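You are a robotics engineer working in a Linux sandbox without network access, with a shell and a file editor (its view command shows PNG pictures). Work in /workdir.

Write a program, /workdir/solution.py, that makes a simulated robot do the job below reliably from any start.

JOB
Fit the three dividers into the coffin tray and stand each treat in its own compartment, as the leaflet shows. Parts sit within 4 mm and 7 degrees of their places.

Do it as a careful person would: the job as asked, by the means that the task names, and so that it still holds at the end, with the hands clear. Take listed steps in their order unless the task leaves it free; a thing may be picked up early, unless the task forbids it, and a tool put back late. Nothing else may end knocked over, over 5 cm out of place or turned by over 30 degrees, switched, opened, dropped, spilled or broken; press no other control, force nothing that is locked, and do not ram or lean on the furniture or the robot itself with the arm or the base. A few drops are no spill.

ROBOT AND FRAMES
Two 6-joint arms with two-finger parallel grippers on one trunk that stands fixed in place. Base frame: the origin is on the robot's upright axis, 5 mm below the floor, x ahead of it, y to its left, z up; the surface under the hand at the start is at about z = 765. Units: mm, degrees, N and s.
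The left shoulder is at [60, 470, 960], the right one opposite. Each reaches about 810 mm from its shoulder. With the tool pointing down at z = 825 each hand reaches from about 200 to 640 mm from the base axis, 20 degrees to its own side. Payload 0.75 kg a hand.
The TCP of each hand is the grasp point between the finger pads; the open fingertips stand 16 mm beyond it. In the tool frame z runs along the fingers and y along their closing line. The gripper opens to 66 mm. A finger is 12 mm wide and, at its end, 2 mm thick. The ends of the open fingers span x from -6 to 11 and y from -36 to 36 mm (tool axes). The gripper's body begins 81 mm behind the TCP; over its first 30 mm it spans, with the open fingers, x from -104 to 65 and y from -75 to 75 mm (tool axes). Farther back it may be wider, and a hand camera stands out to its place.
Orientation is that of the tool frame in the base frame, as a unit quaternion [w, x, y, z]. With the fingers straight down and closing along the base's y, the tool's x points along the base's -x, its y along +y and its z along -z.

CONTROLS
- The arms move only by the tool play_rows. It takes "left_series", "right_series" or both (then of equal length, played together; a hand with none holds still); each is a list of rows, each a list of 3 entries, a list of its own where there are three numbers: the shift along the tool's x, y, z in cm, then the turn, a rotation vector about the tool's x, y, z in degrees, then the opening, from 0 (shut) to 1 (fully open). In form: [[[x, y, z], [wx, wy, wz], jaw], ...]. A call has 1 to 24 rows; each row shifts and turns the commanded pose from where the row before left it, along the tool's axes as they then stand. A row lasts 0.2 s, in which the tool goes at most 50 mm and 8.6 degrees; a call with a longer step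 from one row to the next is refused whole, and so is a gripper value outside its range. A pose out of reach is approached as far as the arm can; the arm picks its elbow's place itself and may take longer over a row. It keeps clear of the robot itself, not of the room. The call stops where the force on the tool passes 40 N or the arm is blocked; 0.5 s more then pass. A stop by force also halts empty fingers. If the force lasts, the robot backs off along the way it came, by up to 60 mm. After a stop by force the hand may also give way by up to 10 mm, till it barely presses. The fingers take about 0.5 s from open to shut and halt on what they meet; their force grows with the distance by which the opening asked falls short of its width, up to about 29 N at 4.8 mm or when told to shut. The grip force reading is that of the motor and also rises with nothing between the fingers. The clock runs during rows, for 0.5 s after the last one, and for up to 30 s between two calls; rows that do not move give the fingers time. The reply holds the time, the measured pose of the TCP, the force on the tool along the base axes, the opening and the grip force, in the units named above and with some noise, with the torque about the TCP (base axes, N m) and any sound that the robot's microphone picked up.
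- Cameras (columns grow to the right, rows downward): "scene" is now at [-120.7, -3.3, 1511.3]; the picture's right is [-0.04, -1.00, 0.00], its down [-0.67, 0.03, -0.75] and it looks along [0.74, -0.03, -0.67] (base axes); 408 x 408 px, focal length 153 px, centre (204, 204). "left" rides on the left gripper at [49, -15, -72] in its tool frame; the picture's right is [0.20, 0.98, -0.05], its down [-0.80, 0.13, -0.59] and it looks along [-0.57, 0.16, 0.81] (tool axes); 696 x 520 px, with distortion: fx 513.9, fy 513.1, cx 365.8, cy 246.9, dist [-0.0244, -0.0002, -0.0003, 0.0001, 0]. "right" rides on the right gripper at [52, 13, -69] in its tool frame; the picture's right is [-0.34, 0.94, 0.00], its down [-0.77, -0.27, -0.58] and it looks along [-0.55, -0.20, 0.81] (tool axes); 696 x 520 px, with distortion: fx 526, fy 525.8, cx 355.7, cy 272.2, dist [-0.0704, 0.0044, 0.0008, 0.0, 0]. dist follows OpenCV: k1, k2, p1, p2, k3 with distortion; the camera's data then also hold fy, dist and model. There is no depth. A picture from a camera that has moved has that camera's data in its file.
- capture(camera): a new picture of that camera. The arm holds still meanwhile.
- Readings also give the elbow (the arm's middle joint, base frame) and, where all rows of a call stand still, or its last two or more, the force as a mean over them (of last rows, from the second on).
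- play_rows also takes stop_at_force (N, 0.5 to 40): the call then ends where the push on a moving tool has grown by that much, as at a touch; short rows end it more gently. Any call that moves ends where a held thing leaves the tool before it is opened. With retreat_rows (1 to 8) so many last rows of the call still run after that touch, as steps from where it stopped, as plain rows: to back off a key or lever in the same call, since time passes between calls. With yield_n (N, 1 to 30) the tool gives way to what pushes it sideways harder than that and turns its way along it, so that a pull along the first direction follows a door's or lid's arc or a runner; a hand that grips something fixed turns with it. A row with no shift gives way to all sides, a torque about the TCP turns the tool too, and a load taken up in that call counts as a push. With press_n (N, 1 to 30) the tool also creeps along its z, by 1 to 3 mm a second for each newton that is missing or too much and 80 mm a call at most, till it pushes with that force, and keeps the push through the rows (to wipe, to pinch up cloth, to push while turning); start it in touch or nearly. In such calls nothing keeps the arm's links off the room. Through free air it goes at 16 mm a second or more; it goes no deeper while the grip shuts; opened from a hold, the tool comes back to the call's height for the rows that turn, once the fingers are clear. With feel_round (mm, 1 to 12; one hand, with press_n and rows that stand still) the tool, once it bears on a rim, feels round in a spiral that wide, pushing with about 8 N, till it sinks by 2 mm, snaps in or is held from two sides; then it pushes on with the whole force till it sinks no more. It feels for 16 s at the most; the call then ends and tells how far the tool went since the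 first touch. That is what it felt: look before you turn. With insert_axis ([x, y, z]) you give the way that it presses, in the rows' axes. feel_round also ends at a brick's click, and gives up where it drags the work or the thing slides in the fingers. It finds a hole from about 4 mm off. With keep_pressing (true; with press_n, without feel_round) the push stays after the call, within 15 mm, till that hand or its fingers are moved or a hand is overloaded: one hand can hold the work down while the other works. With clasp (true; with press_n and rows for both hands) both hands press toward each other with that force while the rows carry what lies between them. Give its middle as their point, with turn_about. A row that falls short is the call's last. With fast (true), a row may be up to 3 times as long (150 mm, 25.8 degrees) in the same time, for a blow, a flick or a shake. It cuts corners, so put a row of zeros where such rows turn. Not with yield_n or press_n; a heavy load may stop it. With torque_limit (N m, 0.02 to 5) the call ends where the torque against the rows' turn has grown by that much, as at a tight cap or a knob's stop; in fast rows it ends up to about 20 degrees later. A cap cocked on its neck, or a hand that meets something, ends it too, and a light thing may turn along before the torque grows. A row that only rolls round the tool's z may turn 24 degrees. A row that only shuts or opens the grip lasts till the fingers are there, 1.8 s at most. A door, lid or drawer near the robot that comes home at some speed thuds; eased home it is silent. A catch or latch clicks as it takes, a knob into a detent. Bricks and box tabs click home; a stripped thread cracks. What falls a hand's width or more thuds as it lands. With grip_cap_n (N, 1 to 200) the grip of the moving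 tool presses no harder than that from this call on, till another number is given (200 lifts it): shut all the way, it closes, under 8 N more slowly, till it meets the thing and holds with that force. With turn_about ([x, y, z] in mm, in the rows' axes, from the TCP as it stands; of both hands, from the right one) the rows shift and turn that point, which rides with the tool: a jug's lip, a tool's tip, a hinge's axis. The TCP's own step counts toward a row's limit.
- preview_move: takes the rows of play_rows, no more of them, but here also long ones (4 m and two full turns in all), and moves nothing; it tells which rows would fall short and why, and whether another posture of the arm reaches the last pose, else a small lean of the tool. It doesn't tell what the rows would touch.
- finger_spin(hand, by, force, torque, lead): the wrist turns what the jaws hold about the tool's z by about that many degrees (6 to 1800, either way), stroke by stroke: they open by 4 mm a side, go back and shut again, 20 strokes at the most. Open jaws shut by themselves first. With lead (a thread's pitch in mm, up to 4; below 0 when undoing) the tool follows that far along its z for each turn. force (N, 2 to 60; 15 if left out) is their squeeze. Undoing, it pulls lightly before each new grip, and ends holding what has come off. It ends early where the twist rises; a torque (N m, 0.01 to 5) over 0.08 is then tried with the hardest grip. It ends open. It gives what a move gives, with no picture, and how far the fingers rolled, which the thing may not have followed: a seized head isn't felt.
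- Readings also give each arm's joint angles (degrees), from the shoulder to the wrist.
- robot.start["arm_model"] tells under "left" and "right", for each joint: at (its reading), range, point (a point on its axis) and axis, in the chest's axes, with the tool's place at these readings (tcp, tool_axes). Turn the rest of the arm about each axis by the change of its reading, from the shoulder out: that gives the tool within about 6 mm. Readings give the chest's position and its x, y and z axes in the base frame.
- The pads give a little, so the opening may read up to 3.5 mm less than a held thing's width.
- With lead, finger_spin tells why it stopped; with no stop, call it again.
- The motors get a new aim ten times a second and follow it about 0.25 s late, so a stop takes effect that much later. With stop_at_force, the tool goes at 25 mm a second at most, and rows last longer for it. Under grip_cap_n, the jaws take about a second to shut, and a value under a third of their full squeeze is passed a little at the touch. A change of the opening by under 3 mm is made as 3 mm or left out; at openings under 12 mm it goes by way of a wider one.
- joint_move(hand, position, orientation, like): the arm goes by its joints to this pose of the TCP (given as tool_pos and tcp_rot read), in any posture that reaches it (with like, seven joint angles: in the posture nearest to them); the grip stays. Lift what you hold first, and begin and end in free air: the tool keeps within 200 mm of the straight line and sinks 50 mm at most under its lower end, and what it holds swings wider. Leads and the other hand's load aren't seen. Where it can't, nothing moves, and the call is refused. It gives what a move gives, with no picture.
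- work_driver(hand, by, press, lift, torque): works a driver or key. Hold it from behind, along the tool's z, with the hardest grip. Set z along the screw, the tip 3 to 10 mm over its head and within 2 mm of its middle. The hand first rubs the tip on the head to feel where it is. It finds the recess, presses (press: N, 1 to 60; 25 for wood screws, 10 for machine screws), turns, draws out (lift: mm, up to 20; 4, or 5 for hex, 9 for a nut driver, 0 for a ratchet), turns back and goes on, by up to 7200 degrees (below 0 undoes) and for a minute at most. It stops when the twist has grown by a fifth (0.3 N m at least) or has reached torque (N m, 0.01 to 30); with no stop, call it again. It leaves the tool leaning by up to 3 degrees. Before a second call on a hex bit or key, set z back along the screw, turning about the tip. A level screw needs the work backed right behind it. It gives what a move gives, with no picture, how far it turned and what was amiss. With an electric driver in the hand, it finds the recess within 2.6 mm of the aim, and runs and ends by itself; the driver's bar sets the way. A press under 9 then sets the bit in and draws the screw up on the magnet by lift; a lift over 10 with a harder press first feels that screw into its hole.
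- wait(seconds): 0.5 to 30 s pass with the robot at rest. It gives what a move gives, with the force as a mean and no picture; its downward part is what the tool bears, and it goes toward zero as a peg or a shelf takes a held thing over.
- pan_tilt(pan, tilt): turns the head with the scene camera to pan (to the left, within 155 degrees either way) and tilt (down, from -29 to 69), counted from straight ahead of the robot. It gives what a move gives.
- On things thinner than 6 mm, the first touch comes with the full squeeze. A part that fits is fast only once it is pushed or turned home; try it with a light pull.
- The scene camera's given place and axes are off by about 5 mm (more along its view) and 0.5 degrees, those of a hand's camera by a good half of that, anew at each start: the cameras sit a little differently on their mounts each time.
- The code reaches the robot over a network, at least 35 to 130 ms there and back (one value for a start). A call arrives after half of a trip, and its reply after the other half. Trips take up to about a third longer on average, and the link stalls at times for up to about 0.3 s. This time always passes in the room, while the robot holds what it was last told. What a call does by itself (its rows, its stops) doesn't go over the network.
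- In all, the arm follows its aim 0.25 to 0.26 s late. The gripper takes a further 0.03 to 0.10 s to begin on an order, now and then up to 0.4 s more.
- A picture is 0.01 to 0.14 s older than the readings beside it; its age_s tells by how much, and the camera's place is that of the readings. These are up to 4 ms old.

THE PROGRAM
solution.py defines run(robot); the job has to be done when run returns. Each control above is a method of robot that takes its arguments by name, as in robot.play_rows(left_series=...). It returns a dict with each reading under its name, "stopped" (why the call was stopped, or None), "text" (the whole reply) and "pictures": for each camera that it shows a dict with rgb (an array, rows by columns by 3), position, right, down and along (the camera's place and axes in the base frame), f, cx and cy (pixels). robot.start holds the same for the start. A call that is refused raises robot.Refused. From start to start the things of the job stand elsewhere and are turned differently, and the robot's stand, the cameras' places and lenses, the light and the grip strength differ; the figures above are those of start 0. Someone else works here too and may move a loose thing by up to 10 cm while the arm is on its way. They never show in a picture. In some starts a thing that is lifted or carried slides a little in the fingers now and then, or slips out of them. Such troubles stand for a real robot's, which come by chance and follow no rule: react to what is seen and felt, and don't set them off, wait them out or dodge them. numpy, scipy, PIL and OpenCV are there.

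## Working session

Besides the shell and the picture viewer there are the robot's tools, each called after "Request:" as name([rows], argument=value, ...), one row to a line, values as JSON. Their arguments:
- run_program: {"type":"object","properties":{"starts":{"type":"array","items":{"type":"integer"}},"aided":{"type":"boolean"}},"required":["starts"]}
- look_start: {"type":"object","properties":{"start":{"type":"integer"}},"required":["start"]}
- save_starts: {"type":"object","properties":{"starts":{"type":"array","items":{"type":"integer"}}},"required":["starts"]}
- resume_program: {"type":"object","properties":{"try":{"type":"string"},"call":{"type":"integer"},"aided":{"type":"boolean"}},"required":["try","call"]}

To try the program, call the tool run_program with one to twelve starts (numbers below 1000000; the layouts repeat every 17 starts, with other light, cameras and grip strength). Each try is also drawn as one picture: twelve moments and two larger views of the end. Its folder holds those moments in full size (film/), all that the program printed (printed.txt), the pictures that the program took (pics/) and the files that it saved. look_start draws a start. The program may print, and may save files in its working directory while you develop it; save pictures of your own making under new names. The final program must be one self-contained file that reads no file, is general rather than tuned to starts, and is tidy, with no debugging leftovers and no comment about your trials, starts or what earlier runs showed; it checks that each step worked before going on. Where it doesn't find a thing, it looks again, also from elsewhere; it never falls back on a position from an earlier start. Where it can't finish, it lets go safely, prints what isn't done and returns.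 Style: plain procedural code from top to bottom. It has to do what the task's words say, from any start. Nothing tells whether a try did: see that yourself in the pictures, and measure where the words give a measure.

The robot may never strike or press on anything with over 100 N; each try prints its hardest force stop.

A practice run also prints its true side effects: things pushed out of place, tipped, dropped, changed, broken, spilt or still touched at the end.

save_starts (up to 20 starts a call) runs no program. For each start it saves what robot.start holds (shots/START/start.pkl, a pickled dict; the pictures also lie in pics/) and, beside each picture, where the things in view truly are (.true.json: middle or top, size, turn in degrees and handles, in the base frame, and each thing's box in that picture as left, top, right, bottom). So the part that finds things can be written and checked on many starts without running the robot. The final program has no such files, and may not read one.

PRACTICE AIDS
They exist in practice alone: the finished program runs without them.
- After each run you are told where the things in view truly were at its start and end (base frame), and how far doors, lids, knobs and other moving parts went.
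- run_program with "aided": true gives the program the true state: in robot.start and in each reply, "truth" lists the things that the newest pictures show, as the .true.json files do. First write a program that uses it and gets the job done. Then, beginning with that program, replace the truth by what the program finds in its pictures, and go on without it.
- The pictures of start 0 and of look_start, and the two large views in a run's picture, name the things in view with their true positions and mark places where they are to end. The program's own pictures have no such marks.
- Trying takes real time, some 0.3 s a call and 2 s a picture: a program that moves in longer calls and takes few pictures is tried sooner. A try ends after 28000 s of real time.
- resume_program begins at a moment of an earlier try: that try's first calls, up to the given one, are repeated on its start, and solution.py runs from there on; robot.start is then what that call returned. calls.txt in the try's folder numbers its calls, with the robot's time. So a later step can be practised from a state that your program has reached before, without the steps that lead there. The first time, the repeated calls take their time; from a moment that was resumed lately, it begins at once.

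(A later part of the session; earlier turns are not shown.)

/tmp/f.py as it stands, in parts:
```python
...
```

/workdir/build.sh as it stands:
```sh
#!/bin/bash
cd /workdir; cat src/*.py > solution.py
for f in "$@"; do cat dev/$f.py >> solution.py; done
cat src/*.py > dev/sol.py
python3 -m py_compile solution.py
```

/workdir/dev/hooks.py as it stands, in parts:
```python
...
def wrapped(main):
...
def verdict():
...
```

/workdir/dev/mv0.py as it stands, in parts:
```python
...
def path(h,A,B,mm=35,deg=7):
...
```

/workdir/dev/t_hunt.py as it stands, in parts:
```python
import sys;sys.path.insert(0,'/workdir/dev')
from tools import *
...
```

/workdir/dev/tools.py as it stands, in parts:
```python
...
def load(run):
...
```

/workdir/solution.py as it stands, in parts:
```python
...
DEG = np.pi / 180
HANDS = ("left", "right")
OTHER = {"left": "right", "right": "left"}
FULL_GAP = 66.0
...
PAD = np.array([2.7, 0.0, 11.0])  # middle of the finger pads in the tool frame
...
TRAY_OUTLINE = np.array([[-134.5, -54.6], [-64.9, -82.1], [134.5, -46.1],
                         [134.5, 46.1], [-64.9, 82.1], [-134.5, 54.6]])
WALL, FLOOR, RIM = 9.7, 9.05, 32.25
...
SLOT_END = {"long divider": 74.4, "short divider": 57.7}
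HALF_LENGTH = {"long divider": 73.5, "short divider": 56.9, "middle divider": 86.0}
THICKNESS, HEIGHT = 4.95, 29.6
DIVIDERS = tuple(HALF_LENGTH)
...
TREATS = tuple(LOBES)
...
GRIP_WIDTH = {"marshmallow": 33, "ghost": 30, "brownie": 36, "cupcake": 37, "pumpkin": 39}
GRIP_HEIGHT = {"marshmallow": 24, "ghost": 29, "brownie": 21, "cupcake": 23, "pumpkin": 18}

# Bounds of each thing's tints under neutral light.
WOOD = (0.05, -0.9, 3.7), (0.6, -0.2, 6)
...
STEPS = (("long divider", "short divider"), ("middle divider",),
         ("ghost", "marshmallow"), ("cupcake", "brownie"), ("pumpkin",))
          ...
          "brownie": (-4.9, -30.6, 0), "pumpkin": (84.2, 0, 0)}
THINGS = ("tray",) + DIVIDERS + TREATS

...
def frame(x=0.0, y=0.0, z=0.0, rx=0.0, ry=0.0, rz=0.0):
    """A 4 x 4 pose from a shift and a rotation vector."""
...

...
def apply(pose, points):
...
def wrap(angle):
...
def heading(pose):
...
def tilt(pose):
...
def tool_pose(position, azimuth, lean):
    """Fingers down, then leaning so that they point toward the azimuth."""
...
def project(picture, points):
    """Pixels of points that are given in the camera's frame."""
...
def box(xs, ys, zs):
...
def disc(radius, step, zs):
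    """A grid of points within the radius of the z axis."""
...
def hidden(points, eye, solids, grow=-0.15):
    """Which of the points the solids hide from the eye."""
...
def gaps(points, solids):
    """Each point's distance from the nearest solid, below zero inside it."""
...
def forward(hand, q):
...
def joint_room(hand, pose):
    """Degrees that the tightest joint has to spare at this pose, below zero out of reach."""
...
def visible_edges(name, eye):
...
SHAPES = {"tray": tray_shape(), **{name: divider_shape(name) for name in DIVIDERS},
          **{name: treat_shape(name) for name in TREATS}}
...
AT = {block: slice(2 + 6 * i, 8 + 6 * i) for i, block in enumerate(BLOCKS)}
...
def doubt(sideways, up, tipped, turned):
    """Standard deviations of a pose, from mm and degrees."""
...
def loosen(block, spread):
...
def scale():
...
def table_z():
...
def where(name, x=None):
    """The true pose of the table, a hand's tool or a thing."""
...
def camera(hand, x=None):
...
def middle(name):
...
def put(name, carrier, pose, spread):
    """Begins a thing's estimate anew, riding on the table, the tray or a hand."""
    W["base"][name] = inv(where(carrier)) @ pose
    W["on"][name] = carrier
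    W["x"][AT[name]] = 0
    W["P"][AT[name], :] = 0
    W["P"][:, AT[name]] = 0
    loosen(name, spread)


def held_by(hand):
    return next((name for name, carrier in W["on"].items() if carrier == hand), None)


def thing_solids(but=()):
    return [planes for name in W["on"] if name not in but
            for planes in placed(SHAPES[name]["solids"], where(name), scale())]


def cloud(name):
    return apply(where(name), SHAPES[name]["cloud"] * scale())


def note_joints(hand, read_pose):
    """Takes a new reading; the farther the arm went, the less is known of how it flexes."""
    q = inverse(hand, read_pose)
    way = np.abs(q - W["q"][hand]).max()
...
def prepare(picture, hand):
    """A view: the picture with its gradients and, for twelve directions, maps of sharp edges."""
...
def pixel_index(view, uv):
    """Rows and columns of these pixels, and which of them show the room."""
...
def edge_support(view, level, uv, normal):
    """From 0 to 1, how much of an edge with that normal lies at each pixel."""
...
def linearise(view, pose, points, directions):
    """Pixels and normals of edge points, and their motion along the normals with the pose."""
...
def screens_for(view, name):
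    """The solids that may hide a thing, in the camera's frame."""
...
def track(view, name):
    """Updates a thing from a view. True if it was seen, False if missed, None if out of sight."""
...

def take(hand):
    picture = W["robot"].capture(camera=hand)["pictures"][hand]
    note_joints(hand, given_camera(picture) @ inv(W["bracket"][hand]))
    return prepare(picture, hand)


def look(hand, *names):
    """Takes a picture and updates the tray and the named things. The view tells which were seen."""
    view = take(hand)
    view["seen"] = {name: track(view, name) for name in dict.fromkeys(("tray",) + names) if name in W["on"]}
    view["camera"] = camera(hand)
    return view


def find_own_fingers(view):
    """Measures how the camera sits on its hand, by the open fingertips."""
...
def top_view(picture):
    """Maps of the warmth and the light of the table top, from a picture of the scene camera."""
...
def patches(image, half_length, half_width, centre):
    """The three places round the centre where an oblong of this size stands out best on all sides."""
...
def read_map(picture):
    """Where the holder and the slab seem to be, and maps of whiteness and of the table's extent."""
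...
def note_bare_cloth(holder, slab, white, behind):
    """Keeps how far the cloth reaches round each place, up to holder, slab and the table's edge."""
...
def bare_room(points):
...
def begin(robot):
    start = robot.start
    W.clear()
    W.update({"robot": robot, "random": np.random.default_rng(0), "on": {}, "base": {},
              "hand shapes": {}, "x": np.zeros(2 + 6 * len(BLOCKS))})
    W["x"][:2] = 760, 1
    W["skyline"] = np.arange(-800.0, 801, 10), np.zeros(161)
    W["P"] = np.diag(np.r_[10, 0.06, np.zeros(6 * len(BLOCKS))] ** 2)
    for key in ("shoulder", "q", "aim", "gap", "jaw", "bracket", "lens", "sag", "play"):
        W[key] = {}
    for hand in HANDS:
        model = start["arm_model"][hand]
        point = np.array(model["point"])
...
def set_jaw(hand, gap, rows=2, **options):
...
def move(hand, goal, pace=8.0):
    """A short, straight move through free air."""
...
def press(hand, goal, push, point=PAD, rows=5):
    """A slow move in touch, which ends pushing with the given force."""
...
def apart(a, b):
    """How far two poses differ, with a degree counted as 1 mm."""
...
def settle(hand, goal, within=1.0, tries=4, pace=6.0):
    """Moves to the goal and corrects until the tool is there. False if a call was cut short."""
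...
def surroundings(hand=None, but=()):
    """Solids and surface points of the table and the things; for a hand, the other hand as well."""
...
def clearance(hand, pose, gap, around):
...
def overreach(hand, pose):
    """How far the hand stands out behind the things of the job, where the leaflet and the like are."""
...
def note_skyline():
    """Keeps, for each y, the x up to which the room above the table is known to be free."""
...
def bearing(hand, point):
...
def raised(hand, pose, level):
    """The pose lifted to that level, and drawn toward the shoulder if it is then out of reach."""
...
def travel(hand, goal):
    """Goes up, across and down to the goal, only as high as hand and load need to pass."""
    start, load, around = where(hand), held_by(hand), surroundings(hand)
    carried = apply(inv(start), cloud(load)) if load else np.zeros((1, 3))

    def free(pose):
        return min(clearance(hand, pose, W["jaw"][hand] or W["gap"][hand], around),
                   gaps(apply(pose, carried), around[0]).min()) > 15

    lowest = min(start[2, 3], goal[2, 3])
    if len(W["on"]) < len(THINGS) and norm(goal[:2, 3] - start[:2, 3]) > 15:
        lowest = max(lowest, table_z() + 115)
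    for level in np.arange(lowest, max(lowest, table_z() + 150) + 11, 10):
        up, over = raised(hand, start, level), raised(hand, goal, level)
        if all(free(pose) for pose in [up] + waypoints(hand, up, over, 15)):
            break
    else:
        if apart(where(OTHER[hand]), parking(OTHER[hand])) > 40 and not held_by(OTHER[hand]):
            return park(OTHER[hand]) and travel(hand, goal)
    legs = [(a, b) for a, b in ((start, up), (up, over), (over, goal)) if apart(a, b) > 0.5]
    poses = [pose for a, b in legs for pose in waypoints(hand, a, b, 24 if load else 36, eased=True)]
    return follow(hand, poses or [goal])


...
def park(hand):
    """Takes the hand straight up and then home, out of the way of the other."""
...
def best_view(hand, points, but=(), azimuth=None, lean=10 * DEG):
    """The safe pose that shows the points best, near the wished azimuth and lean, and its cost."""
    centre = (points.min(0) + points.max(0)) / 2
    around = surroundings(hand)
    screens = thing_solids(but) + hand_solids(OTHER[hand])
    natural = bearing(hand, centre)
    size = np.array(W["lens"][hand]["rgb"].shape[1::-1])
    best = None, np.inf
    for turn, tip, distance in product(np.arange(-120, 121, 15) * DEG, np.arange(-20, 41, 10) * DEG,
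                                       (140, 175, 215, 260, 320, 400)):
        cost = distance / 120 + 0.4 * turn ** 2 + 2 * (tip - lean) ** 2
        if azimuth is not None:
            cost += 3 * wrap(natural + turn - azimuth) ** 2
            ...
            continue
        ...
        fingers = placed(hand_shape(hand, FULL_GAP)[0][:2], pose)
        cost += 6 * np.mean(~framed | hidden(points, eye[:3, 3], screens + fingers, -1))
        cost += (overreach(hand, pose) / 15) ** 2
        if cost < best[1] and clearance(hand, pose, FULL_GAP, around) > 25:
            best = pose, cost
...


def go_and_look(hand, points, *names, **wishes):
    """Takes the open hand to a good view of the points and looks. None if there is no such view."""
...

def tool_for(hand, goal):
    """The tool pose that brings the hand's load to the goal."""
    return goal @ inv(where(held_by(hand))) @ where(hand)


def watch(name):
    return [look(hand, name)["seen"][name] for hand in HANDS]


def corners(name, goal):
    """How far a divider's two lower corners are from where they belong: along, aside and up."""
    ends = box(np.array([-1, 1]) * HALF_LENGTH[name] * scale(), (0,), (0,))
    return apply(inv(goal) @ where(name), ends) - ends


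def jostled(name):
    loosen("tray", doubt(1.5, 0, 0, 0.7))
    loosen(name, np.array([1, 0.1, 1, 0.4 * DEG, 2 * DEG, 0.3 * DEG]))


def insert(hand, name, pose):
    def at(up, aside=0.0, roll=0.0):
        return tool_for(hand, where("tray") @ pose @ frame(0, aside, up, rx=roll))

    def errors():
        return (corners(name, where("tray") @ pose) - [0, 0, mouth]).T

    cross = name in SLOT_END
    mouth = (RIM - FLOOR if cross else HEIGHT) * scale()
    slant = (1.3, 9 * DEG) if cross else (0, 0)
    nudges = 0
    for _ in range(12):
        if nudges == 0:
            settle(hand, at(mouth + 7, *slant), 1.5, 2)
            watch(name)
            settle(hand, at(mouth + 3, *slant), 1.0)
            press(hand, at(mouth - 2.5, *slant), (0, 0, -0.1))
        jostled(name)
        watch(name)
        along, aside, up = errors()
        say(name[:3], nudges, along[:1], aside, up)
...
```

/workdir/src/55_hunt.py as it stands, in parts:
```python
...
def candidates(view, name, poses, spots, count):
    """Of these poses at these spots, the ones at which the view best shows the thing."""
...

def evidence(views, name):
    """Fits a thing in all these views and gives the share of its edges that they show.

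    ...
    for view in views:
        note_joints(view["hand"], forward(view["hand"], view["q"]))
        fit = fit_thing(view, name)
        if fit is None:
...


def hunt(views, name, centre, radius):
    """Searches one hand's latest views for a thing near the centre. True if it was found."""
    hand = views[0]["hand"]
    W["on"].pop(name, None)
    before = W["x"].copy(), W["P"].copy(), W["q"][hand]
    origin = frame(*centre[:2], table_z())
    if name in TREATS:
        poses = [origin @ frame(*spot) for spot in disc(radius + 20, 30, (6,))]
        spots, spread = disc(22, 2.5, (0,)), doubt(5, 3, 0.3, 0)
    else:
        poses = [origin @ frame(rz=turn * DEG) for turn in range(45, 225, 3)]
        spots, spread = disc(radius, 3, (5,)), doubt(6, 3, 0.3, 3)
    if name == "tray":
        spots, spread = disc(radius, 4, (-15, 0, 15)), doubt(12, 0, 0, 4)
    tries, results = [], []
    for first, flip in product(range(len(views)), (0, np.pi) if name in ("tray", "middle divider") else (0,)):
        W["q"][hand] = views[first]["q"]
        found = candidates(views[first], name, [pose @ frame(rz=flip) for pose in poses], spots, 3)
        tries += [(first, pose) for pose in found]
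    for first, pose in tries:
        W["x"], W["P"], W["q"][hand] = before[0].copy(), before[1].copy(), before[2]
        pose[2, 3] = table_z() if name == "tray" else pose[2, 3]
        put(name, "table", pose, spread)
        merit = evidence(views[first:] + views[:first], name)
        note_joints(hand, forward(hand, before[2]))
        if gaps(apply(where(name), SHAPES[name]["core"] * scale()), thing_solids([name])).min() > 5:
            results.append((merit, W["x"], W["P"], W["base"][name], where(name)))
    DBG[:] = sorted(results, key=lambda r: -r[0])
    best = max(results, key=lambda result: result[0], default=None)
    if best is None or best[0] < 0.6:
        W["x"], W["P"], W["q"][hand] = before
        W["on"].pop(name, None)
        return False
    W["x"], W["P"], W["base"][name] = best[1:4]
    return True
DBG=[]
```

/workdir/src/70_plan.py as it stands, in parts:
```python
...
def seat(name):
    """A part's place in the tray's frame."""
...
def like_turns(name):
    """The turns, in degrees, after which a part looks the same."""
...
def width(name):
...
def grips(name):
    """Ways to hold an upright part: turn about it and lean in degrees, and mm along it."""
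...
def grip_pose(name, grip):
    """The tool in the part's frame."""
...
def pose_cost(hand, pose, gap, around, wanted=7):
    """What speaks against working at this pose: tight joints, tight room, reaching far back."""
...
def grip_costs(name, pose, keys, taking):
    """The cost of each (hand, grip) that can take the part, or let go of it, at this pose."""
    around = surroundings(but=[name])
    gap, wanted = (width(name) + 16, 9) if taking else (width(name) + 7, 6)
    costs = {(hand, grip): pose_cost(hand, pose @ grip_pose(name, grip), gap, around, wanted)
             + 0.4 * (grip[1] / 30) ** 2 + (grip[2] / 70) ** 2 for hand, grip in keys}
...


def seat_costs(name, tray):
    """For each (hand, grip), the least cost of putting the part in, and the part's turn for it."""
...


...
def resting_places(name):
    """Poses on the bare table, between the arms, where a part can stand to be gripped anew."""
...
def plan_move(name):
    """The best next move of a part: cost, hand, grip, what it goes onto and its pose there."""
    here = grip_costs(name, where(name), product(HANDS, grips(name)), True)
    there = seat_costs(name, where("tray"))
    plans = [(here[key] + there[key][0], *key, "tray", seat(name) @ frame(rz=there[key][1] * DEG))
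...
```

```bash
cd /workdir && python3 - <<'E'
def sub(f,a,b,n=1):
    s=open('/workdir/src/'+f).read();assert a in s,(f,a);open('/workdir/src/'+f,'w').write(s.replace(a,b) if n==0 else s.replace(a,b,n))
open('/workdir/dev/ed.py','w').write('''def sub(f,a,b,n=1):
    import glob
    f=glob.glob('/workdir/src/'+f+'*')[0] if '/' not in f else f
    s=open(f).read();assert a in s,(f,a);open(f,'w').write(s.replace(a,b) if n==0 else s.replace(a,b,n))
def func(f,name,new):
    import glob,re
    f=glob.glob('/workdir/src/'+f+'*')[0];s=open(f).read();a=s.index('\\ndef '+name+'(')+1;b=s.find('\\n\\n\\n',a)
    b=len(s.rstrip('\\n')) if b<0 else b
    open(f,'w').write(s[:a]+new.strip('\\n')+s[b:] if new else s[:a-3]+s[b:])
''')
E
cat > /tmp/e.py <<'E'
import sys;sys.path.insert(0,'/workdir/dev')
from ed import *
sub('00','# Bounds of each','FACE = np.array([[-4.7, -12.5, 34.2], [4.7, -12.5, 34.2], [0, -13.9, 27.7]]) * [1.05, 1.05, 1]\n\n# Bounds of each')
sub('00','FACE = np.array([[-4.7, -12.5, 34.2], [4.7, -12.5, 34.2], [0, -13.9, 27.7]]) * [1.05, 1.05, 1]\n\n','')
sub('00','''"pumpkin": 18}
''','''"pumpkin": 18}
FACE = np.array([[-5.0, -13.3, 34.2], [5.0, -13.3, 34.2], [0, -14.0, 27.7]])  # the ghost's eyes and mouth
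''')
sub('00','''THINGS = ("tray",) + DIVIDERS + TREATS''','''PARTS = sum(STEPS, ())
THINGS = ("tray",) + PARTS''')
sub('30','''    loosen(name, spread)

''','''    loosen(name, spread)


def snapshot():
    return {key: W[key].copy() for key in ("x", "P", "q", "on", "base")}


def restore(state):
    W.update({key: value.copy() for key, value in state.items()})


def turn_estimate(name, angle):
    """Turns a thing's frame about its own axis, with all that is known of it."""
    change = np.eye(len(W["x"]))
    change[AT[name], AT[name]] = np.kron(np.eye(2), frame(rz=-angle)[:3, :3])
    W["base"][name] = W["base"][name] @ frame(rz=angle)
    W["x"], W["P"] = change @ W["x"], change @ W["P"] @ change.T

''')
sub('40','''def take(hand):''','''def face_votes(view, pose, turns, screens):
    """How much the dark marks on the ghost speak for each of these turns of it."""
    gray = cv2.GaussianBlur(np.mean(view["rgb"], 2, dtype="f4"), (0, 0), 0.8) + 5
    pixels_per_mm = view["f"] / norm(pose[:3, 3])
    size = int(3 * pixels_per_mm) * 2 + 1
    spots = 1 - gray / cv2.morphologyEx(gray, cv2.MORPH_CLOSE, np.ones((size, size), "u1"))
    spots = cv2.GaussianBlur(spots, (0, 0), pixels_per_mm)
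    marks = np.vstack([apply(frame(rz=turn), FACE * scale()) for turn in turns])
    sight = inv(pose)[:3, 3] - marks
    facing = (sight * marks)[:, :2].sum(1) / norm(sight, axis=1) / norm(marks[:, :2], axis=1)
    row, column, shown = pixel_index(view, project(view, apply(pose, marks)))
    shown &= ~hidden(apply(pose, marks), np.zeros(3), screens, 1)
    votes = np.clip(2 * facing - 0.3, 0, 1) * (spots[row, column] - 0.17) - 0.002 * facing
    return (votes * shown).reshape(len(turns), -1).sum(1)


def notch_votes(view, pose, turns, screens):
    """How much the notches of the middle divider speak for each of these turns of it."""
    votes = []
    for turn in turns:
        at = pose @ frame(rz=turn)
        eye = inv(at)[:3, 3]
        points, directions, _ = visible_edges("middle divider", eye / scale())
        notch = (np.abs(points[:, 0]) < HALF_LENGTH["middle divider"] - 3) & (np.abs(points[:, 2] - 10) < 9)
        uv, normal, _ = linearise(view, at, points * scale(), directions)
        notch &= pixel_index(view, uv)[2] & ~hidden(apply(at, points * scale()), np.zeros(3), screens)
        votes.append(np.sum((edge_support(view, 3, uv, normal) - 0.3)[notch]) * (eye[1] / norm(eye)) ** 2)
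    return np.array(votes)


def read_turn(view, name):
    """Turns the estimate of the ghost or the middle divider the way that its marks have shown."""
    votes = W["votes"][name]
    turns = np.linspace(0, 2 * np.pi, len(votes), endpoint=False)
    count = face_votes if name == "ghost" else notch_votes
    votes = votes + count(view, inv(camera(view["hand"])) @ where(name), turns, screens_for(view, name))
    turn_estimate(name, turns[votes.argmax()])
    W["votes"][name] = np.roll(votes, -votes.argmax())


def take(hand):''')
sub('40','''    view["camera"] = camera(hand)
''','''    for name in W["votes"]:
        if view["seen"].get(name):
            read_turn(view, name)
''')
func('55','hunt','''
def hunt(views, name, centre, radius):
    """Searches one hand's latest views for a thing near the centre. True if it was found."""
    hand, before = views[0]["hand"], snapshot()
    origin = frame(*centre[:2], table_z())
    if name in TREATS:
        poses = [origin @ frame(*spot) for spot in disc(radius + 20, 30, (6,))]
        spots, spread = disc(22, 2.5, (0,)), doubt(5, 3, 0.3, 0)
    else:
        poses = [origin @ frame(rz=turn * DEG) for turn in range(45, 225, 3)]
        spots, spread = disc(radius, 3, (5,)), doubt(6, 3, 0.3, 3)
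    if name == "tray":
        spots, spread = disc(radius, 5, (-15, 0, 15)), doubt(12, 0, 0, 4)
    tries, results = [], [(0.62, before)]
    for first, flip in product(range(len(views)), (0, np.pi) if name in ("tray", "middle divider") else (0,)):
        W["q"][hand] = views[first]["q"]
        found = candidates(views[first], name, [pose @ frame(rz=flip) for pose in poses], spots, 3)
        tries += [(first, pose) for pose in found]
    for first, pose in tries:
        restore(before)
        pose[2, 3] = table_z() if name == "tray" else pose[2, 3]
        put(name, "table", pose, spread)
        merit = evidence(views[first:] + views[:first], name)
        if gaps(apply(where(name), SHAPES[name]["core"] * scale()), thing_solids([name])).min() > 5:
            results.append((merit, snapshot()))
    best = max(results, key=lambda result: result[0])[1]
    restore(best)
    if best is not before and name in W["votes"]:
        W["votes"][name] *= 0
        for view in views:
            revisit(view)
            if track(view, name):
                read_turn(view, name)
    note_joints(hand, forward(hand, before["q"][hand]))
    return best is not before
''')
s=open('/workdir/src/55_hunt.py').read().replace('DBG=[]\n','');open('/workdir/src/55_hunt.py','w').write(s)
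sub('55','''        note_joints(view["hand"], forward(view["hand"], view["q"]))
''','''        revisit(view)
''')
sub('55','''def evidence''','''def revisit(view):
    note_joints(view["hand"], forward(view["hand"], view["q"]))


def evidence''')
sub('60','''              "hand shapes": {}, "x"''','''              "votes": {"ghost": np.zeros(180), "middle divider": np.zeros(2)},
              "searching": True, "hand shapes": {}, "x"''')
sub('65','len(W["on"]) < len(THINGS) and','W["searching"] and',0)
sub('65','''        cost += (overreach(hand, pose) / 15) ** 2
        if cost < best[1] and clearance''','''        beyond = overreach(hand, pose)
        cost += (beyond / 15) ** 2
        if cost < best[1] and beyond < 45 and clearance''')
sub('65','cost += 6 * np.mean(','cost += (12 if W["searching"] else 6) * np.mean(')
sub('70','''    gap, wanted = (width(name) + 16, 9) if taking else (width(name) + 7, 6)
    costs = {(hand, grip): pose_cost(hand, pose @ grip_pose(name, grip), gap, around, wanted)''','''    costs = {(hand, grip): pose_cost(hand, pose @ grip_pose(name, grip), width(name) + 7, around, 14 if taking else 6)''')
func('70','seat_costs','''
def seat_costs(name):
    """For each (hand, grip), the least cost of putting the part in, and the part's turn for it."""
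    costs = {}
    for (hand, grip), cost in grip_costs(name, where("tray") @ seat(name), product(HANDS, grips(name)), False).items():
        for turn in like_turns(name):
            key = hand, ((grip[0] - turn) % 360, grip[1], -grip[2] if turn else grip[2])
            costs[key] = min(costs.get(key, (np.inf, 0)), (cost, turn))
    return costs
''')
sub('70','seat_costs(name, where("tray"))','seat_costs(name)')
s=open('/workdir/src/70_plan.py').read()+'''

def tool_for(hand, goal):
    """The tool pose that brings the hand's load to the goal."""
    return goal @ inv(where(held_by(hand))) @ where(hand)


def workable(hand, goal):
    """Whether the load, as it really sits in the fingers, can be brought to the goal."""
    pose = tool_for(hand, goal)
    around = surroundings(but=[held_by(hand)])
    return joint_room(hand, pose) > -2.5 and clearance(hand, pose, W["gap"][hand], around) > -0.5


def other_destination(hand, name, seats):
    """The best of these seats for the load as it is held, or else a place to rest it."""
    options = [(0, "tray", pose) for pose in seats]
    options += [(20 + cost, "table", inv(where("table")) @ pose) for pose, cost in resting_places(name)]
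    around = surroundings(but=[name])
    costs = [cost + pose_cost(hand, tool_for(hand, where(onto) @ pose), width(name) + 5, around)
             for cost, onto, pose in options]
    return options[np.argmin(costs)][1:] if min(costs, default=np.inf) < np.inf else None


def wall_grips():
    """Poses of the tool, in the tray's frame, that pinch a wall."""
    poses = []
    for a, b in zip(TRAY_OUTLINE, np.roll(TRAY_OUTLINE, -1, 0)):
        wall = frame(*a * scale(), rz=np.arctan2(*(b - a)[::-1]))
        for share, turn, lean in product((0.25, 0.4, 0.7), (0, np.pi), np.arange(0, 41, 10) * DEG):
            point = np.array([share * norm(b - a), WALL / 2, RIM - 9]) * scale()
            poses.append(wall @ tool_pose(point, turn, lean) @ frame(*-PAD))
    return poses


def plan_pull():
    """The hand, grip and shift to draw the tray nearer, if its far places are too hard to reach."""
    state, tray = snapshot(), where("tray")
    others = thing_solids([name for name in THINGS if "tray" in (name, W["on"][name])])
    rim, shifts = cloud("tray"), []
    for way in (None,) + tuple(np.arange(120, 241, 20) * DEG):
        shift = np.zeros(3) if way is None else PULL * np.array([np.cos(way), np.sin(way), 0])
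        if way is not None and (gaps(rim + shift, others).min() < 15
                                or bare_room(rim + shift).min() < min(8, bare_room(rim).min() + 1)):
            continue
        put("tray", "table", frame(*shift) @ tray, np.zeros(6))
        for name in DIVIDERS:
            put(name, "tray", where("tray") @ seat(name), np.zeros(6))
        cost = sum(min([(20, 0), *seat_costs(name).values()])[0] for name in ("ghost", "cupcake"))
        restore(state)
        if way is None and cost < 7:
            return None
        shifts.append((cost + 2 * shift.any(), shift))
    shift = min(shifts, key=lambda entry: entry[0])[1]
    around, plans = surroundings(), []
    for hand, grip in product(HANDS, wall_grips() if shift.any() else ()):
        lever = np.cross((tray @ grip - tray)[:3, 3], shift)[2] / PULL
        if joint_room(hand, frame(*shift) @ tray @ grip) > 2:
            plans.append((pose_cost(hand, tray @ grip, 30, around) + (lever / 50) ** 2, hand, grip, shift))
    best = min(plans, key=lambda plan: plan[0], default=(np.inf,))
    return best[1:] if best[0] < np.inf else None
'''
open('/workdir/src/70_plan.py','w').write(s)
sub('00','''
W = {}''','''
PULL = 40.0  # how far the tray may be drawn toward the robot

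W = {}''')
E
python3 /tmp/e.py
cat > src/75_search.py <<'E'


# ---------------------------------------------------------------- looking round

def nearest_hand(point):
    """The empty hand whose shoulder is nearest to the point."""
    return min((hand for hand in HANDS if not held_by(hand)),
               key=lambda hand: norm(point[:2] - W["shoulder"][hand][:2]))


def search_at(spot, names, radius=125, turns=(0, -40, 40)):
    """Looks at a spot from several sides. Gives those of the named things that it finds there."""
    hand, points = nearest_hand(spot), disc(0.8 * radius, 0.35 * radius, (20,)) + [*spot[:2], table_z()]
    park(OTHER[hand])
    views = [go_and_look(hand, points, azimuth=bearing(hand, spot) + turn * DEG) for turn in turns]
    views = [view for view in views if view]
    return [name for name in names if views and hunt(views, name, spot, radius)]


def table_spots(start):
    """Spots that cover the table within reach, the nearest to the start first."""
    spots = box(np.arange(330, 700, 140), np.arange(-450, 601, 150), (0,))
    spots = spots[spots[:, 0] < np.interp(spots[:, 1], *W["skyline"]) + 110]
    return sorted(spots, key=lambda spot: norm(spot[:2] - start[:2]))


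def find_tray(picture):
    for spot in patches(top_view(picture)[0], 130, 68, (450, 0)):
        W["skyline"][1][:] = spot[0]
        if search_at(spot, ["tray"], 90, (0,)) or search_at(spot, ["tray"], 130):
            note_skyline()
            hand = OTHER[nearest_hand(spot)]
            park(OTHER[hand])
            go_and_look(hand, cloud("tray"), "tray")
            return True
    return False


def survey():
    """Finds the tray and all parts. False if something isn't to be found."""
    for hand in HANDS:
        measured = find_own_fingers(prepare(W["lens"][hand], hand))
        park(hand)
        if not measured:
            find_own_fingers(take(hand))
    for pan in (0, 15):
        W["robot"].pan_tilt(pan=pan, tilt=50)
        picture = W["robot"].capture(camera="scene")["pictures"]["scene"]
        if find_tray(picture):
            break
        for hand in HANDS:
            park(hand)
    else:
        return False
    holders, slabs, white, behind = read_map(picture)
    homes = []
    for group, hints in ((DIVIDERS, holders), (sorted(TREATS, key=lambda name: name == "ghost"), slabs)):
        spots = hints + table_spots(hints[0])
        for attempt in range(len(spots)):
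            known = [middle(name)[:2] for name in group if name in W["on"]]
            missing = [name for name in group if name not in W["on"]]
            if not missing:
                break
            if known and attempt in (1, 3):
                search_at(np.mean(known, 0), missing, 150, (-20, 20, -70, 70))
            else:
                search_at(spots.pop(0), missing)
        else:
            return False
        home = np.median(known, 0)
        homes.append(next((hint for hint in hints if norm(hint - home) < 70), home))
    note_bare_cloth(*homes, white, behind)
    note_skyline()
    W["searching"] = False
    return True


def find_again(name):
    """Searches for a thing that isn't where it was: first near by, then all over the table."""
    W["searching"] = True
    last = middle(name)
    found = (search_at(last, [name]) or search_at(last, [name], 160, (-20, 20, -70, 70))
             or any(search_at(spot, [name]) for spot in table_spots(last)))
    W["searching"] = False
    if found and name in PARTS and gaps(middle(name)[None] * [1, 1, 0] + [0, 0, table_z() + 3],
                                        thing_solids(PARTS))[0] < 0:
        put(name, "tray", where(name), doubt(2, 2, 2, 0 if name in TREATS else 2))
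    return bool(found)


def neighbours(name):
    return [other for other in PARTS if other != name and W["on"][other] == "table"
            and norm(middle(other) - middle(name)) < 170]


def review(name):
    """Looks over a part and its neighbours, and finds again those that have been moved."""
    group = [name] + neighbours(name)
    hand = nearest_hand(middle(name))
    park(OTHER[hand])
    view = go_and_look(hand, np.vstack([cloud(each)[::4] for each in group]), *group)
    missed = [each for each in group if view and view["seen"][each] is False]
    return name not in [each for each in missed if not find_again(each)]
E
cat > src/80_job.py <<'E'


# ---------------------------------------------------------------- handling

def holding(hand):
    """Whether the fingers are still about as far apart as their load is wide."""
    name = held_by(hand)
    return 0.45 * width(name) < W["gap"][hand] < width(name) + 8


def withdraw(hand):
    """Draws the fingers up and away from what they have let go, and opens them fully."""
    move(hand, raised(hand, where(hand) @ frame(z=-15), where(hand)[2, 3] + 38), 5)
    move(hand, raised(hand, where(hand) @ frame(z=-30), where(hand)[2, 3] + 36))
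    set_jaw(hand, FULL_GAP)


def reach_for(hand, name, grip, gap, also=()):
    """Brings the fingers round a thing. False if it, or one of the others, isn't where it was."""
    def target():
        return where(name) @ grip()

    travel(hand, frame(z=22) @ target() @ frame(z=-40))
    set_jaw(hand, FULL_GAP)
    seen = look(hand, name, *also)["seen"]
    if any(seen[each] is False for each in (name, *also)):
        return False
    move(hand, frame(z=8) @ target() @ frame(z=-24))
    if look(hand, name)["seen"][name] is False:
        return False
    set_jaw(hand, gap)
    return settle(hand, target(), 1.5, 3) and apart(where(hand), target()) < 4


def pull_tray(hand, grip, shift):
    """Pinches a wall of the tray and slides the tray over the cloth."""
    park(OTHER[hand])
    if reach_for(hand, "tray", lambda: grip, 30):
        set_jaw(hand, 0, rows=4, grip_cap_n=200)
        start, tray = where(hand), where("tray")
        press(hand, frame(*shift) @ start, shift / PULL)
        set_jaw(hand, 30, rows=3)
        moved = (where(hand) - start)[:2, 3]
        put("tray", "table", frame(*moved) @ tray, doubt(5, 0, 0, 3))
    withdraw(hand)
    view = go_and_look(hand, cloud("tray"), "tray")
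    return bool(view and view["seen"]["tray"]) or find_again("tray")


def pick(hand, name, grip, also):
    """Takes a part and lifts it a little. True if it is then in the hand."""
    room = clearance(hand, where(name) @ grip_pose(name, grip), width(name), surroundings(but=[name]))
    planned = W["base"][name] @ grip_pose(name, grip)
    if not reach_for(hand, name, lambda: inv(W["base"][name]) @ planned, width(name) + np.clip(room, 8, 16), also):
        withdraw(hand)
        return False
    set_jaw(hand, 0, rows=4, grip_cap_n=SOFT_GRIP if name in TREATS else 200)
    in_hand = inv(where(hand)) @ where(name)
    pad = apply(inv(in_hand), PAD)
    if name in DIVIDERS:
        normal = in_hand[:3, 1] * np.sign(in_hand[1, 1])
        in_hand = frame(*PAD, *np.cross(normal, [0, 1, 0])) @ frame(*-PAD) @ in_hand
        in_hand[1, 3] -= apply(in_hand, pad * [1, 0, 1])[1]
        spread = np.array([3, 0.3, 1.5, 0.8 * DEG, 1.5 * DEG, 0.6 * DEG])
    else:
        in_hand[1, 3] -= apply(in_hand, pad * [0, 0, 1])[1]
        spread = doubt(1, 1, 1.5, 0)
    put(name, hand, where(hand) @ in_hand, spread)
    return move(hand, raised(hand, where(hand), where(hand)[2, 3] + 25)) and holding(hand) or still_held(hand)


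def still_held(hand):
    """Shuts the fingers to feel for their load. If it is gone, notes that and takes the hand away."""
    set_jaw(hand, 0, rows=6)
    if holding(hand):
        return True
    name = held_by(hand)
    put(name, "table", frame(*where(name)[:2, 3], table_z() + 5, rz=heading(where(name))), doubt(8, 4, 0, 0))
    W["lost"].add(name)
    withdraw(hand)
    return False


def watch(name):
    """Both cameras look at a part. True if one of them sees it."""
    return any([look(hand, name)["seen"][name] for hand in HANDS])


def corners(name, goal):
    """How far a divider's two lower corners are from where they belong: along, aside and up."""
    ends = box(np.array([-1, 1]) * HALF_LENGTH[name] * scale(), (0,), (0,))
    return apply(inv(goal) @ where(name), ends) - ends


def insert(hand, name, pose):
    """Lowers a divider till it touches, nudges it into its slots and pushes it home."""
    def at(up, aside=0.0, roll=0.0):
        return tool_for(hand, where("tray") @ pose @ frame(0, aside, up, rx=roll))

    def measure():
        loosen("tray", doubt(1.5, 0, 0, 0.7))
        loosen(name, np.array([1, 0.1, 1, 0.4 * DEG, 2 * DEG, 0.3 * DEG]))
        watch(name)
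        return (corners(name, where("tray") @ pose) - [0, 0, mouth]).T

    mouth = (RIM - FLOOR if name in SLOT_END else HEIGHT) * scale()
    slant = (1.3, 9 * DEG) if name in SLOT_END else (0, 0)
    nudges = 0
    for _ in range(12):
        if nudges == 0 and not (settle(hand, at(mouth + 7, *slant), 1.5, 2) and watch(name)
                                and settle(hand, at(mouth + 3, *slant), 1.0)
                                and press(hand, at(mouth - 2.5, *slant), (0, 0, -0.1))):
            return False
        along, aside, up = measure()
        if up.max() < -1.8:
            break
        nudges += 1
        if nudges > 3 or abs(along[0]) > 2.8 or aside.min() < -1.2 or aside.max() > 4:
            nudges = 0
            continue
        stuck = np.clip(aside + 0.3, 0.1, 1) * np.where(up > -1.8, 1, 0.3)
        point = apply(inv(where(hand)) @ where(name), [HALF_LENGTH[name] * (stuck[1] - stuck[0]) / stuck.sum(), 0, 0])
        force = (where("tray") @ pose)[:3, :3] @ [np.clip(-0.6 * along[0], -1, 1), -0.7 - 0.6 * nudges, -0.2 * nudges]
        if not press(hand, at(min(up.mean(), 0) + mouth - 4, -0.5, slant[1]), force, point, 9):
            return False
    else:
        return False
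    for up, push in ((mouth - 13, 0.5), (-2, 2), (-2, 5), (-2, 9)):
        if not press(hand, at(up), (0, 0, -push)):
            return False
        if measure()[2].max() < 1.2 - mouth:
            return True
    return False


def lower(hand, name, onto, pose):
    """Stands the load on the tray's floor or on the table."""
    def at(up):
        return tool_for(hand, frame(z=up) @ where(onto) @ pose)

    if not (settle(hand, at(30), 2, 2) and settle(hand, at(5), 1.5, 2)):
        return False
    watch(name)
    return settle(hand, at(3), 1.0) and press(hand, at(-1), (0, 0, -0.4), rows=3)


def release(hand, name, onto, pose):
    set_jaw(hand, width(name) + (6 if name in TREATS else 14), rows=3)
    now = inv(where(onto)) @ where(name)
    centre = apply(now, SHAPES[name]["middle"] * scale())
    put(name, onto, where(onto) @ frame(*centre[:2], pose[2, 3], rz=heading(now)),
        doubt(1.5, 1, 1, 0 if name in TREATS else 1))
    W["votes"]["ghost"] *= 0.2 if name == "ghost" else 1
    withdraw(hand)
    if not watch(name):
        W["lost"].add(name)


def deliver(hand, name, onto, pose):
    """Carries the load to its destination, under the other hand's camera, and leaves it there."""
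    for attempt in range(5):
        goal = tool_for(hand, where(onto) @ pose)
        if not (travel(hand, raised(hand, goal, goal[2, 3] + 42)) and holding(hand)):
            if not still_held(hand):
                return
            continue
        points = np.vstack([cloud(name), apply(where(onto) @ pose, SHAPES[name]["cloud"] * scale())])
        views = [view for view in (go_and_look(OTHER[hand], points, name, lean=20 * DEG), look(hand, name)) if view]
        if onto == "tray" and not any(view["seen"]["tray"] for view in views):
            find_again("tray")
            continue
        if workable(hand, where(onto) @ pose):
            slotted = name in DIVIDERS and onto == "tray"
            if insert(hand, name, pose) if slotted else lower(hand, name, onto, pose):
                return release(hand, name, onto, pose)
            move(hand, raised(hand, where(hand), goal[2, 3] + 42), 5)
            if not still_held(hand):
                return
        seats = [seat(name) @ frame(rz=turn * DEG) for turn in like_turns(name) if attempt < 2]
        onto, pose = other_destination(hand, name, seats) or (onto, pose)
    put_away(hand, name)


def put_away(hand, name):
    """Lowers the load as it hangs till it rests on the table or the tray, and lets go."""
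    floor = table_z() + (RIM * scale() if gaps(cloud(name) * [1, 1, 0] + [0, 0, table_z() + 3],
                                               thing_solids(PARTS)).min() < 0 else 0)
    press(hand, frame(z=floor - cloud(name)[:, 2].min()) @ where(hand), (0, 0, -0.4))
    release(hand, name, "table", np.eye(4))


# ---------------------------------------------------------------- the job

def misfit(name):
    """How far a part is from its place, as a share of what is allowed."""
    if W["on"].get(name) != "tray" or name in W["lost"]:
        return np.inf
    off = inv(where("tray") @ seat(name)) @ where(name)
    turned = min(abs(wrap(heading(off) - turn * DEG)) for turn in like_turns(name))
    if name in TREATS and name != "ghost":
        turned = 0
    return max(norm(off[:3, 3]) / 4, max(turned, tilt(off)) / (7 * DEG))


def bring(name):
    """Moves a part, by way of the table if need be, till it sits in its place."""
    for attempt in range(9):
        if not (find_again(name) if name in W["lost"] else review(name)):
            return False
        W["lost"].discard(name)
        if misfit(name) < 0.65 + 0.04 * attempt:
            return True
        plan = plan_move(name)
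        if plan is None:
            break
        _, hand, grip, onto, pose = plan
        park(OTHER[hand])
        if pick(hand, name, grip, neighbours(name) if attempt == 0 else ()):
            deliver(hand, name, onto, pose)
        if misfit(name) < 0.65:
            return True
    return misfit(name) < 1


def inspect():
    """Looks over the tray with both hands and gives the parts that aren't in their places."""
    seen = {name: False for name in PARTS if W["on"][name] == "tray"}
    for hand in HANDS:
        park(OTHER[hand])
        for name in seen:
            loosen(name, doubt(1, 0.3, 0.3, 0) if name in TREATS else doubt(0.2, 0.7, 0.3, 0))
        view = go_and_look(hand, cloud("tray"), *THINGS, lean=-10 * DEG)
        seen = {name: seen[name] or bool(view and view["seen"][name]) for name in seen}
    return [name for name in PARTS if misfit(name) > 0.85 or not seen[name]]


def do_job():
    if not survey():
        return
    pull = plan_pull()
    if pull and not pull_tray(*pull):
        return
    for name in PARTS:
        if not bring(name) and name in DIVIDERS:
            return
    for name in inspect():
        bring(name)


def run(robot):
    begin(robot)
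    try:
        do_job()
    except robot.Refused as refusal:
        print("The robot refused a call:", refusal)
    for hand in HANDS:
        if held_by(hand):
            put_away(hand, held_by(hand))
        park(hand)
    undone = [name for name in PARTS if misfit(name) > 1]
    print("Not in place: " + ", ".join(undone) if undone else "All dividers and treats are in place.")
E
cat > /tmp/e.py <<'E'
import sys;sys.path.insert(0,'/workdir/dev')
from ed import *
sub('00','PULL = 40.0','SOFT_GRIP = 3.5  # N, well under what dents a treat\nPULL = 40.0')
E
python3 /tmp/e.py; ./build.sh; python3 -m pyflakes solution.py 2>&1 | head
```

```text
python3.13: No module named pyflakes
```

```bash
cd /workdir && cat > /tmp/e.py <<'E'
import sys;sys.path.insert(0,'/workdir/dev')
from ed import *
sub('60','"searching": True,','"searching": True, "lost": set(),')
func('80','reach_for','''
def reach_for(hand, name, grip, gap, also=()):
    """Brings the fingers round a thing. False if it, or one of the others, isn't as it was."""
    planned = where(name) @ grip
    travel(hand, frame(z=22) @ planned @ frame(z=-40))
    set_jaw(hand, FULL_GAP)
    seen = look(hand, name, *also)["seen"]
    if any(seen[each] is False for each in (name, *also)) or apart(where(name) @ grip, planned) > 12:
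        return False
    move(hand, frame(z=8) @ where(name) @ grip @ frame(z=-24))
    if look(hand, name)["seen"][name] is False or apart(where(name) @ grip, planned) > 16:
        return False
    set_jaw(hand, gap)
    return settle(hand, where(name) @ grip, 1.5, 3) and apart(where(hand), where(name) @ grip) < 4
''')
sub('80','lambda: grip, 30','grip, 30')
sub('80','''    planned = W["base"][name] @ grip_pose(name, grip)
''','')
sub('80','lambda: inv(W["base"][name]) @ planned','grip_pose(name, grip)')
func('80','deliver','''
def deliver(hand, name, onto, pose):
    """Carries the load to its destination, under the other hand's camera, and leaves it there."""
    for attempt in range(6):
        if attempt == 3 or not workable(hand, where(onto) @ pose):
            seats = [seat(name) @ frame(rz=turn * DEG) for turn in like_turns(name) if attempt < 3]
            onto, pose = other_destination(hand, name, seats)
            if onto is None:
                break
        goal = tool_for(hand, where(onto) @ pose)
        if travel(hand, raised(hand, goal, goal[2, 3] + 42)) and holding(hand):
            points = np.vstack([cloud(name), apply(where(onto) @ pose, SHAPES[name]["cloud"] * scale())])
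            views = go_and_look(OTHER[hand], points, name, lean=20 * DEG), look(hand, name)
            if onto == "tray" and not any(view and view["seen"]["tray"] for view in views):
                find_again("tray")
            elif workable(hand, where(onto) @ pose):
                slotted = name in DIVIDERS and onto == "tray"
                if insert(hand, name, pose) if slotted else lower(hand, name, onto, pose):
                    return release(hand, name, onto, pose)
                move(hand, raised(hand, where(hand), goal[2, 3] + 42), 5)
        if not still_held(hand):
            return
    put_away(hand, name)
''')
sub('70','< np.inf else None\n\n\ndef wall','< np.inf else (None, None)\n\n\ndef wall')
E
python3 /tmp/e.py
cat > dev/trace.py <<'E'
def tracer(fn,fmt):
    f=globals()[fn]
    def g(*a,**k):
        n=W['robot'].n;r=f(*a,**k);s=fmt(r,*a)
        if s: print('%d-%d %s'%(n,W['robot'].n,s))
        return r
    globals()[fn]=g
NOTE=[]
def note(s): NOTE.append('#%d %s'%(W['robot'].n,s))
tracer('survey',lambda r:'survey %s'%r)
tracer('plan_pull',lambda r:r and 'pull %s %s'%(r[0][0],r[2][:2]))
tracer('plan_move',lambda r,n:'NOPLAN '+n if r is None else note('%s %.1f %s %s %s'%(n[:3],r[0],r[1][0],r[2],r[3])))
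tracer('pick',lambda r,h,n,*a:note('pick gap %s'%W['gap'][h]) if r else 'PICK FAILED '+n[:3])
tracer('insert',lambda r,h,n,*a:None if r else 'INSERT FAILED '+n[:3])
tracer('lower',lambda r,h,n,*a:None if r else 'LOWER FAILED '+n[:3])
tracer('corners',lambda r,n,g:note('%s %s %s %s'%(n[:3],r.T[0,:1],r.T[1],r.T[2])))
tracer('release',lambda r,h,n,o,p:note('%s misfit %.2f'%(n[:3],misfit(n))) if misfit(n)<.65 else '%s>%s %.2f'%(n[:3],o,misfit(n)))
tracer('find_again',lambda r,n:'find %s %s'%(n[:3],r))
tracer('other_destination',lambda r,h,n,s:'other dest %s'%r[0])
tracer('still_held',lambda r,h:None if r else 'GONE')
tracer('put_away',lambda r,h,n:'PUT AWAY')
tracer('inspect',lambda r:r and 'inspect %s'%r)
real_run=run
def dev_run(robot):
    try: real_run(robot)
    finally: open('notes.txt','w').write('\n'.join(NOTE)+'\n')
    if TRUTH: verdict()
run=wrapped(dev_run)
E
./build.sh hooks trace
```

```text
(no output)
```

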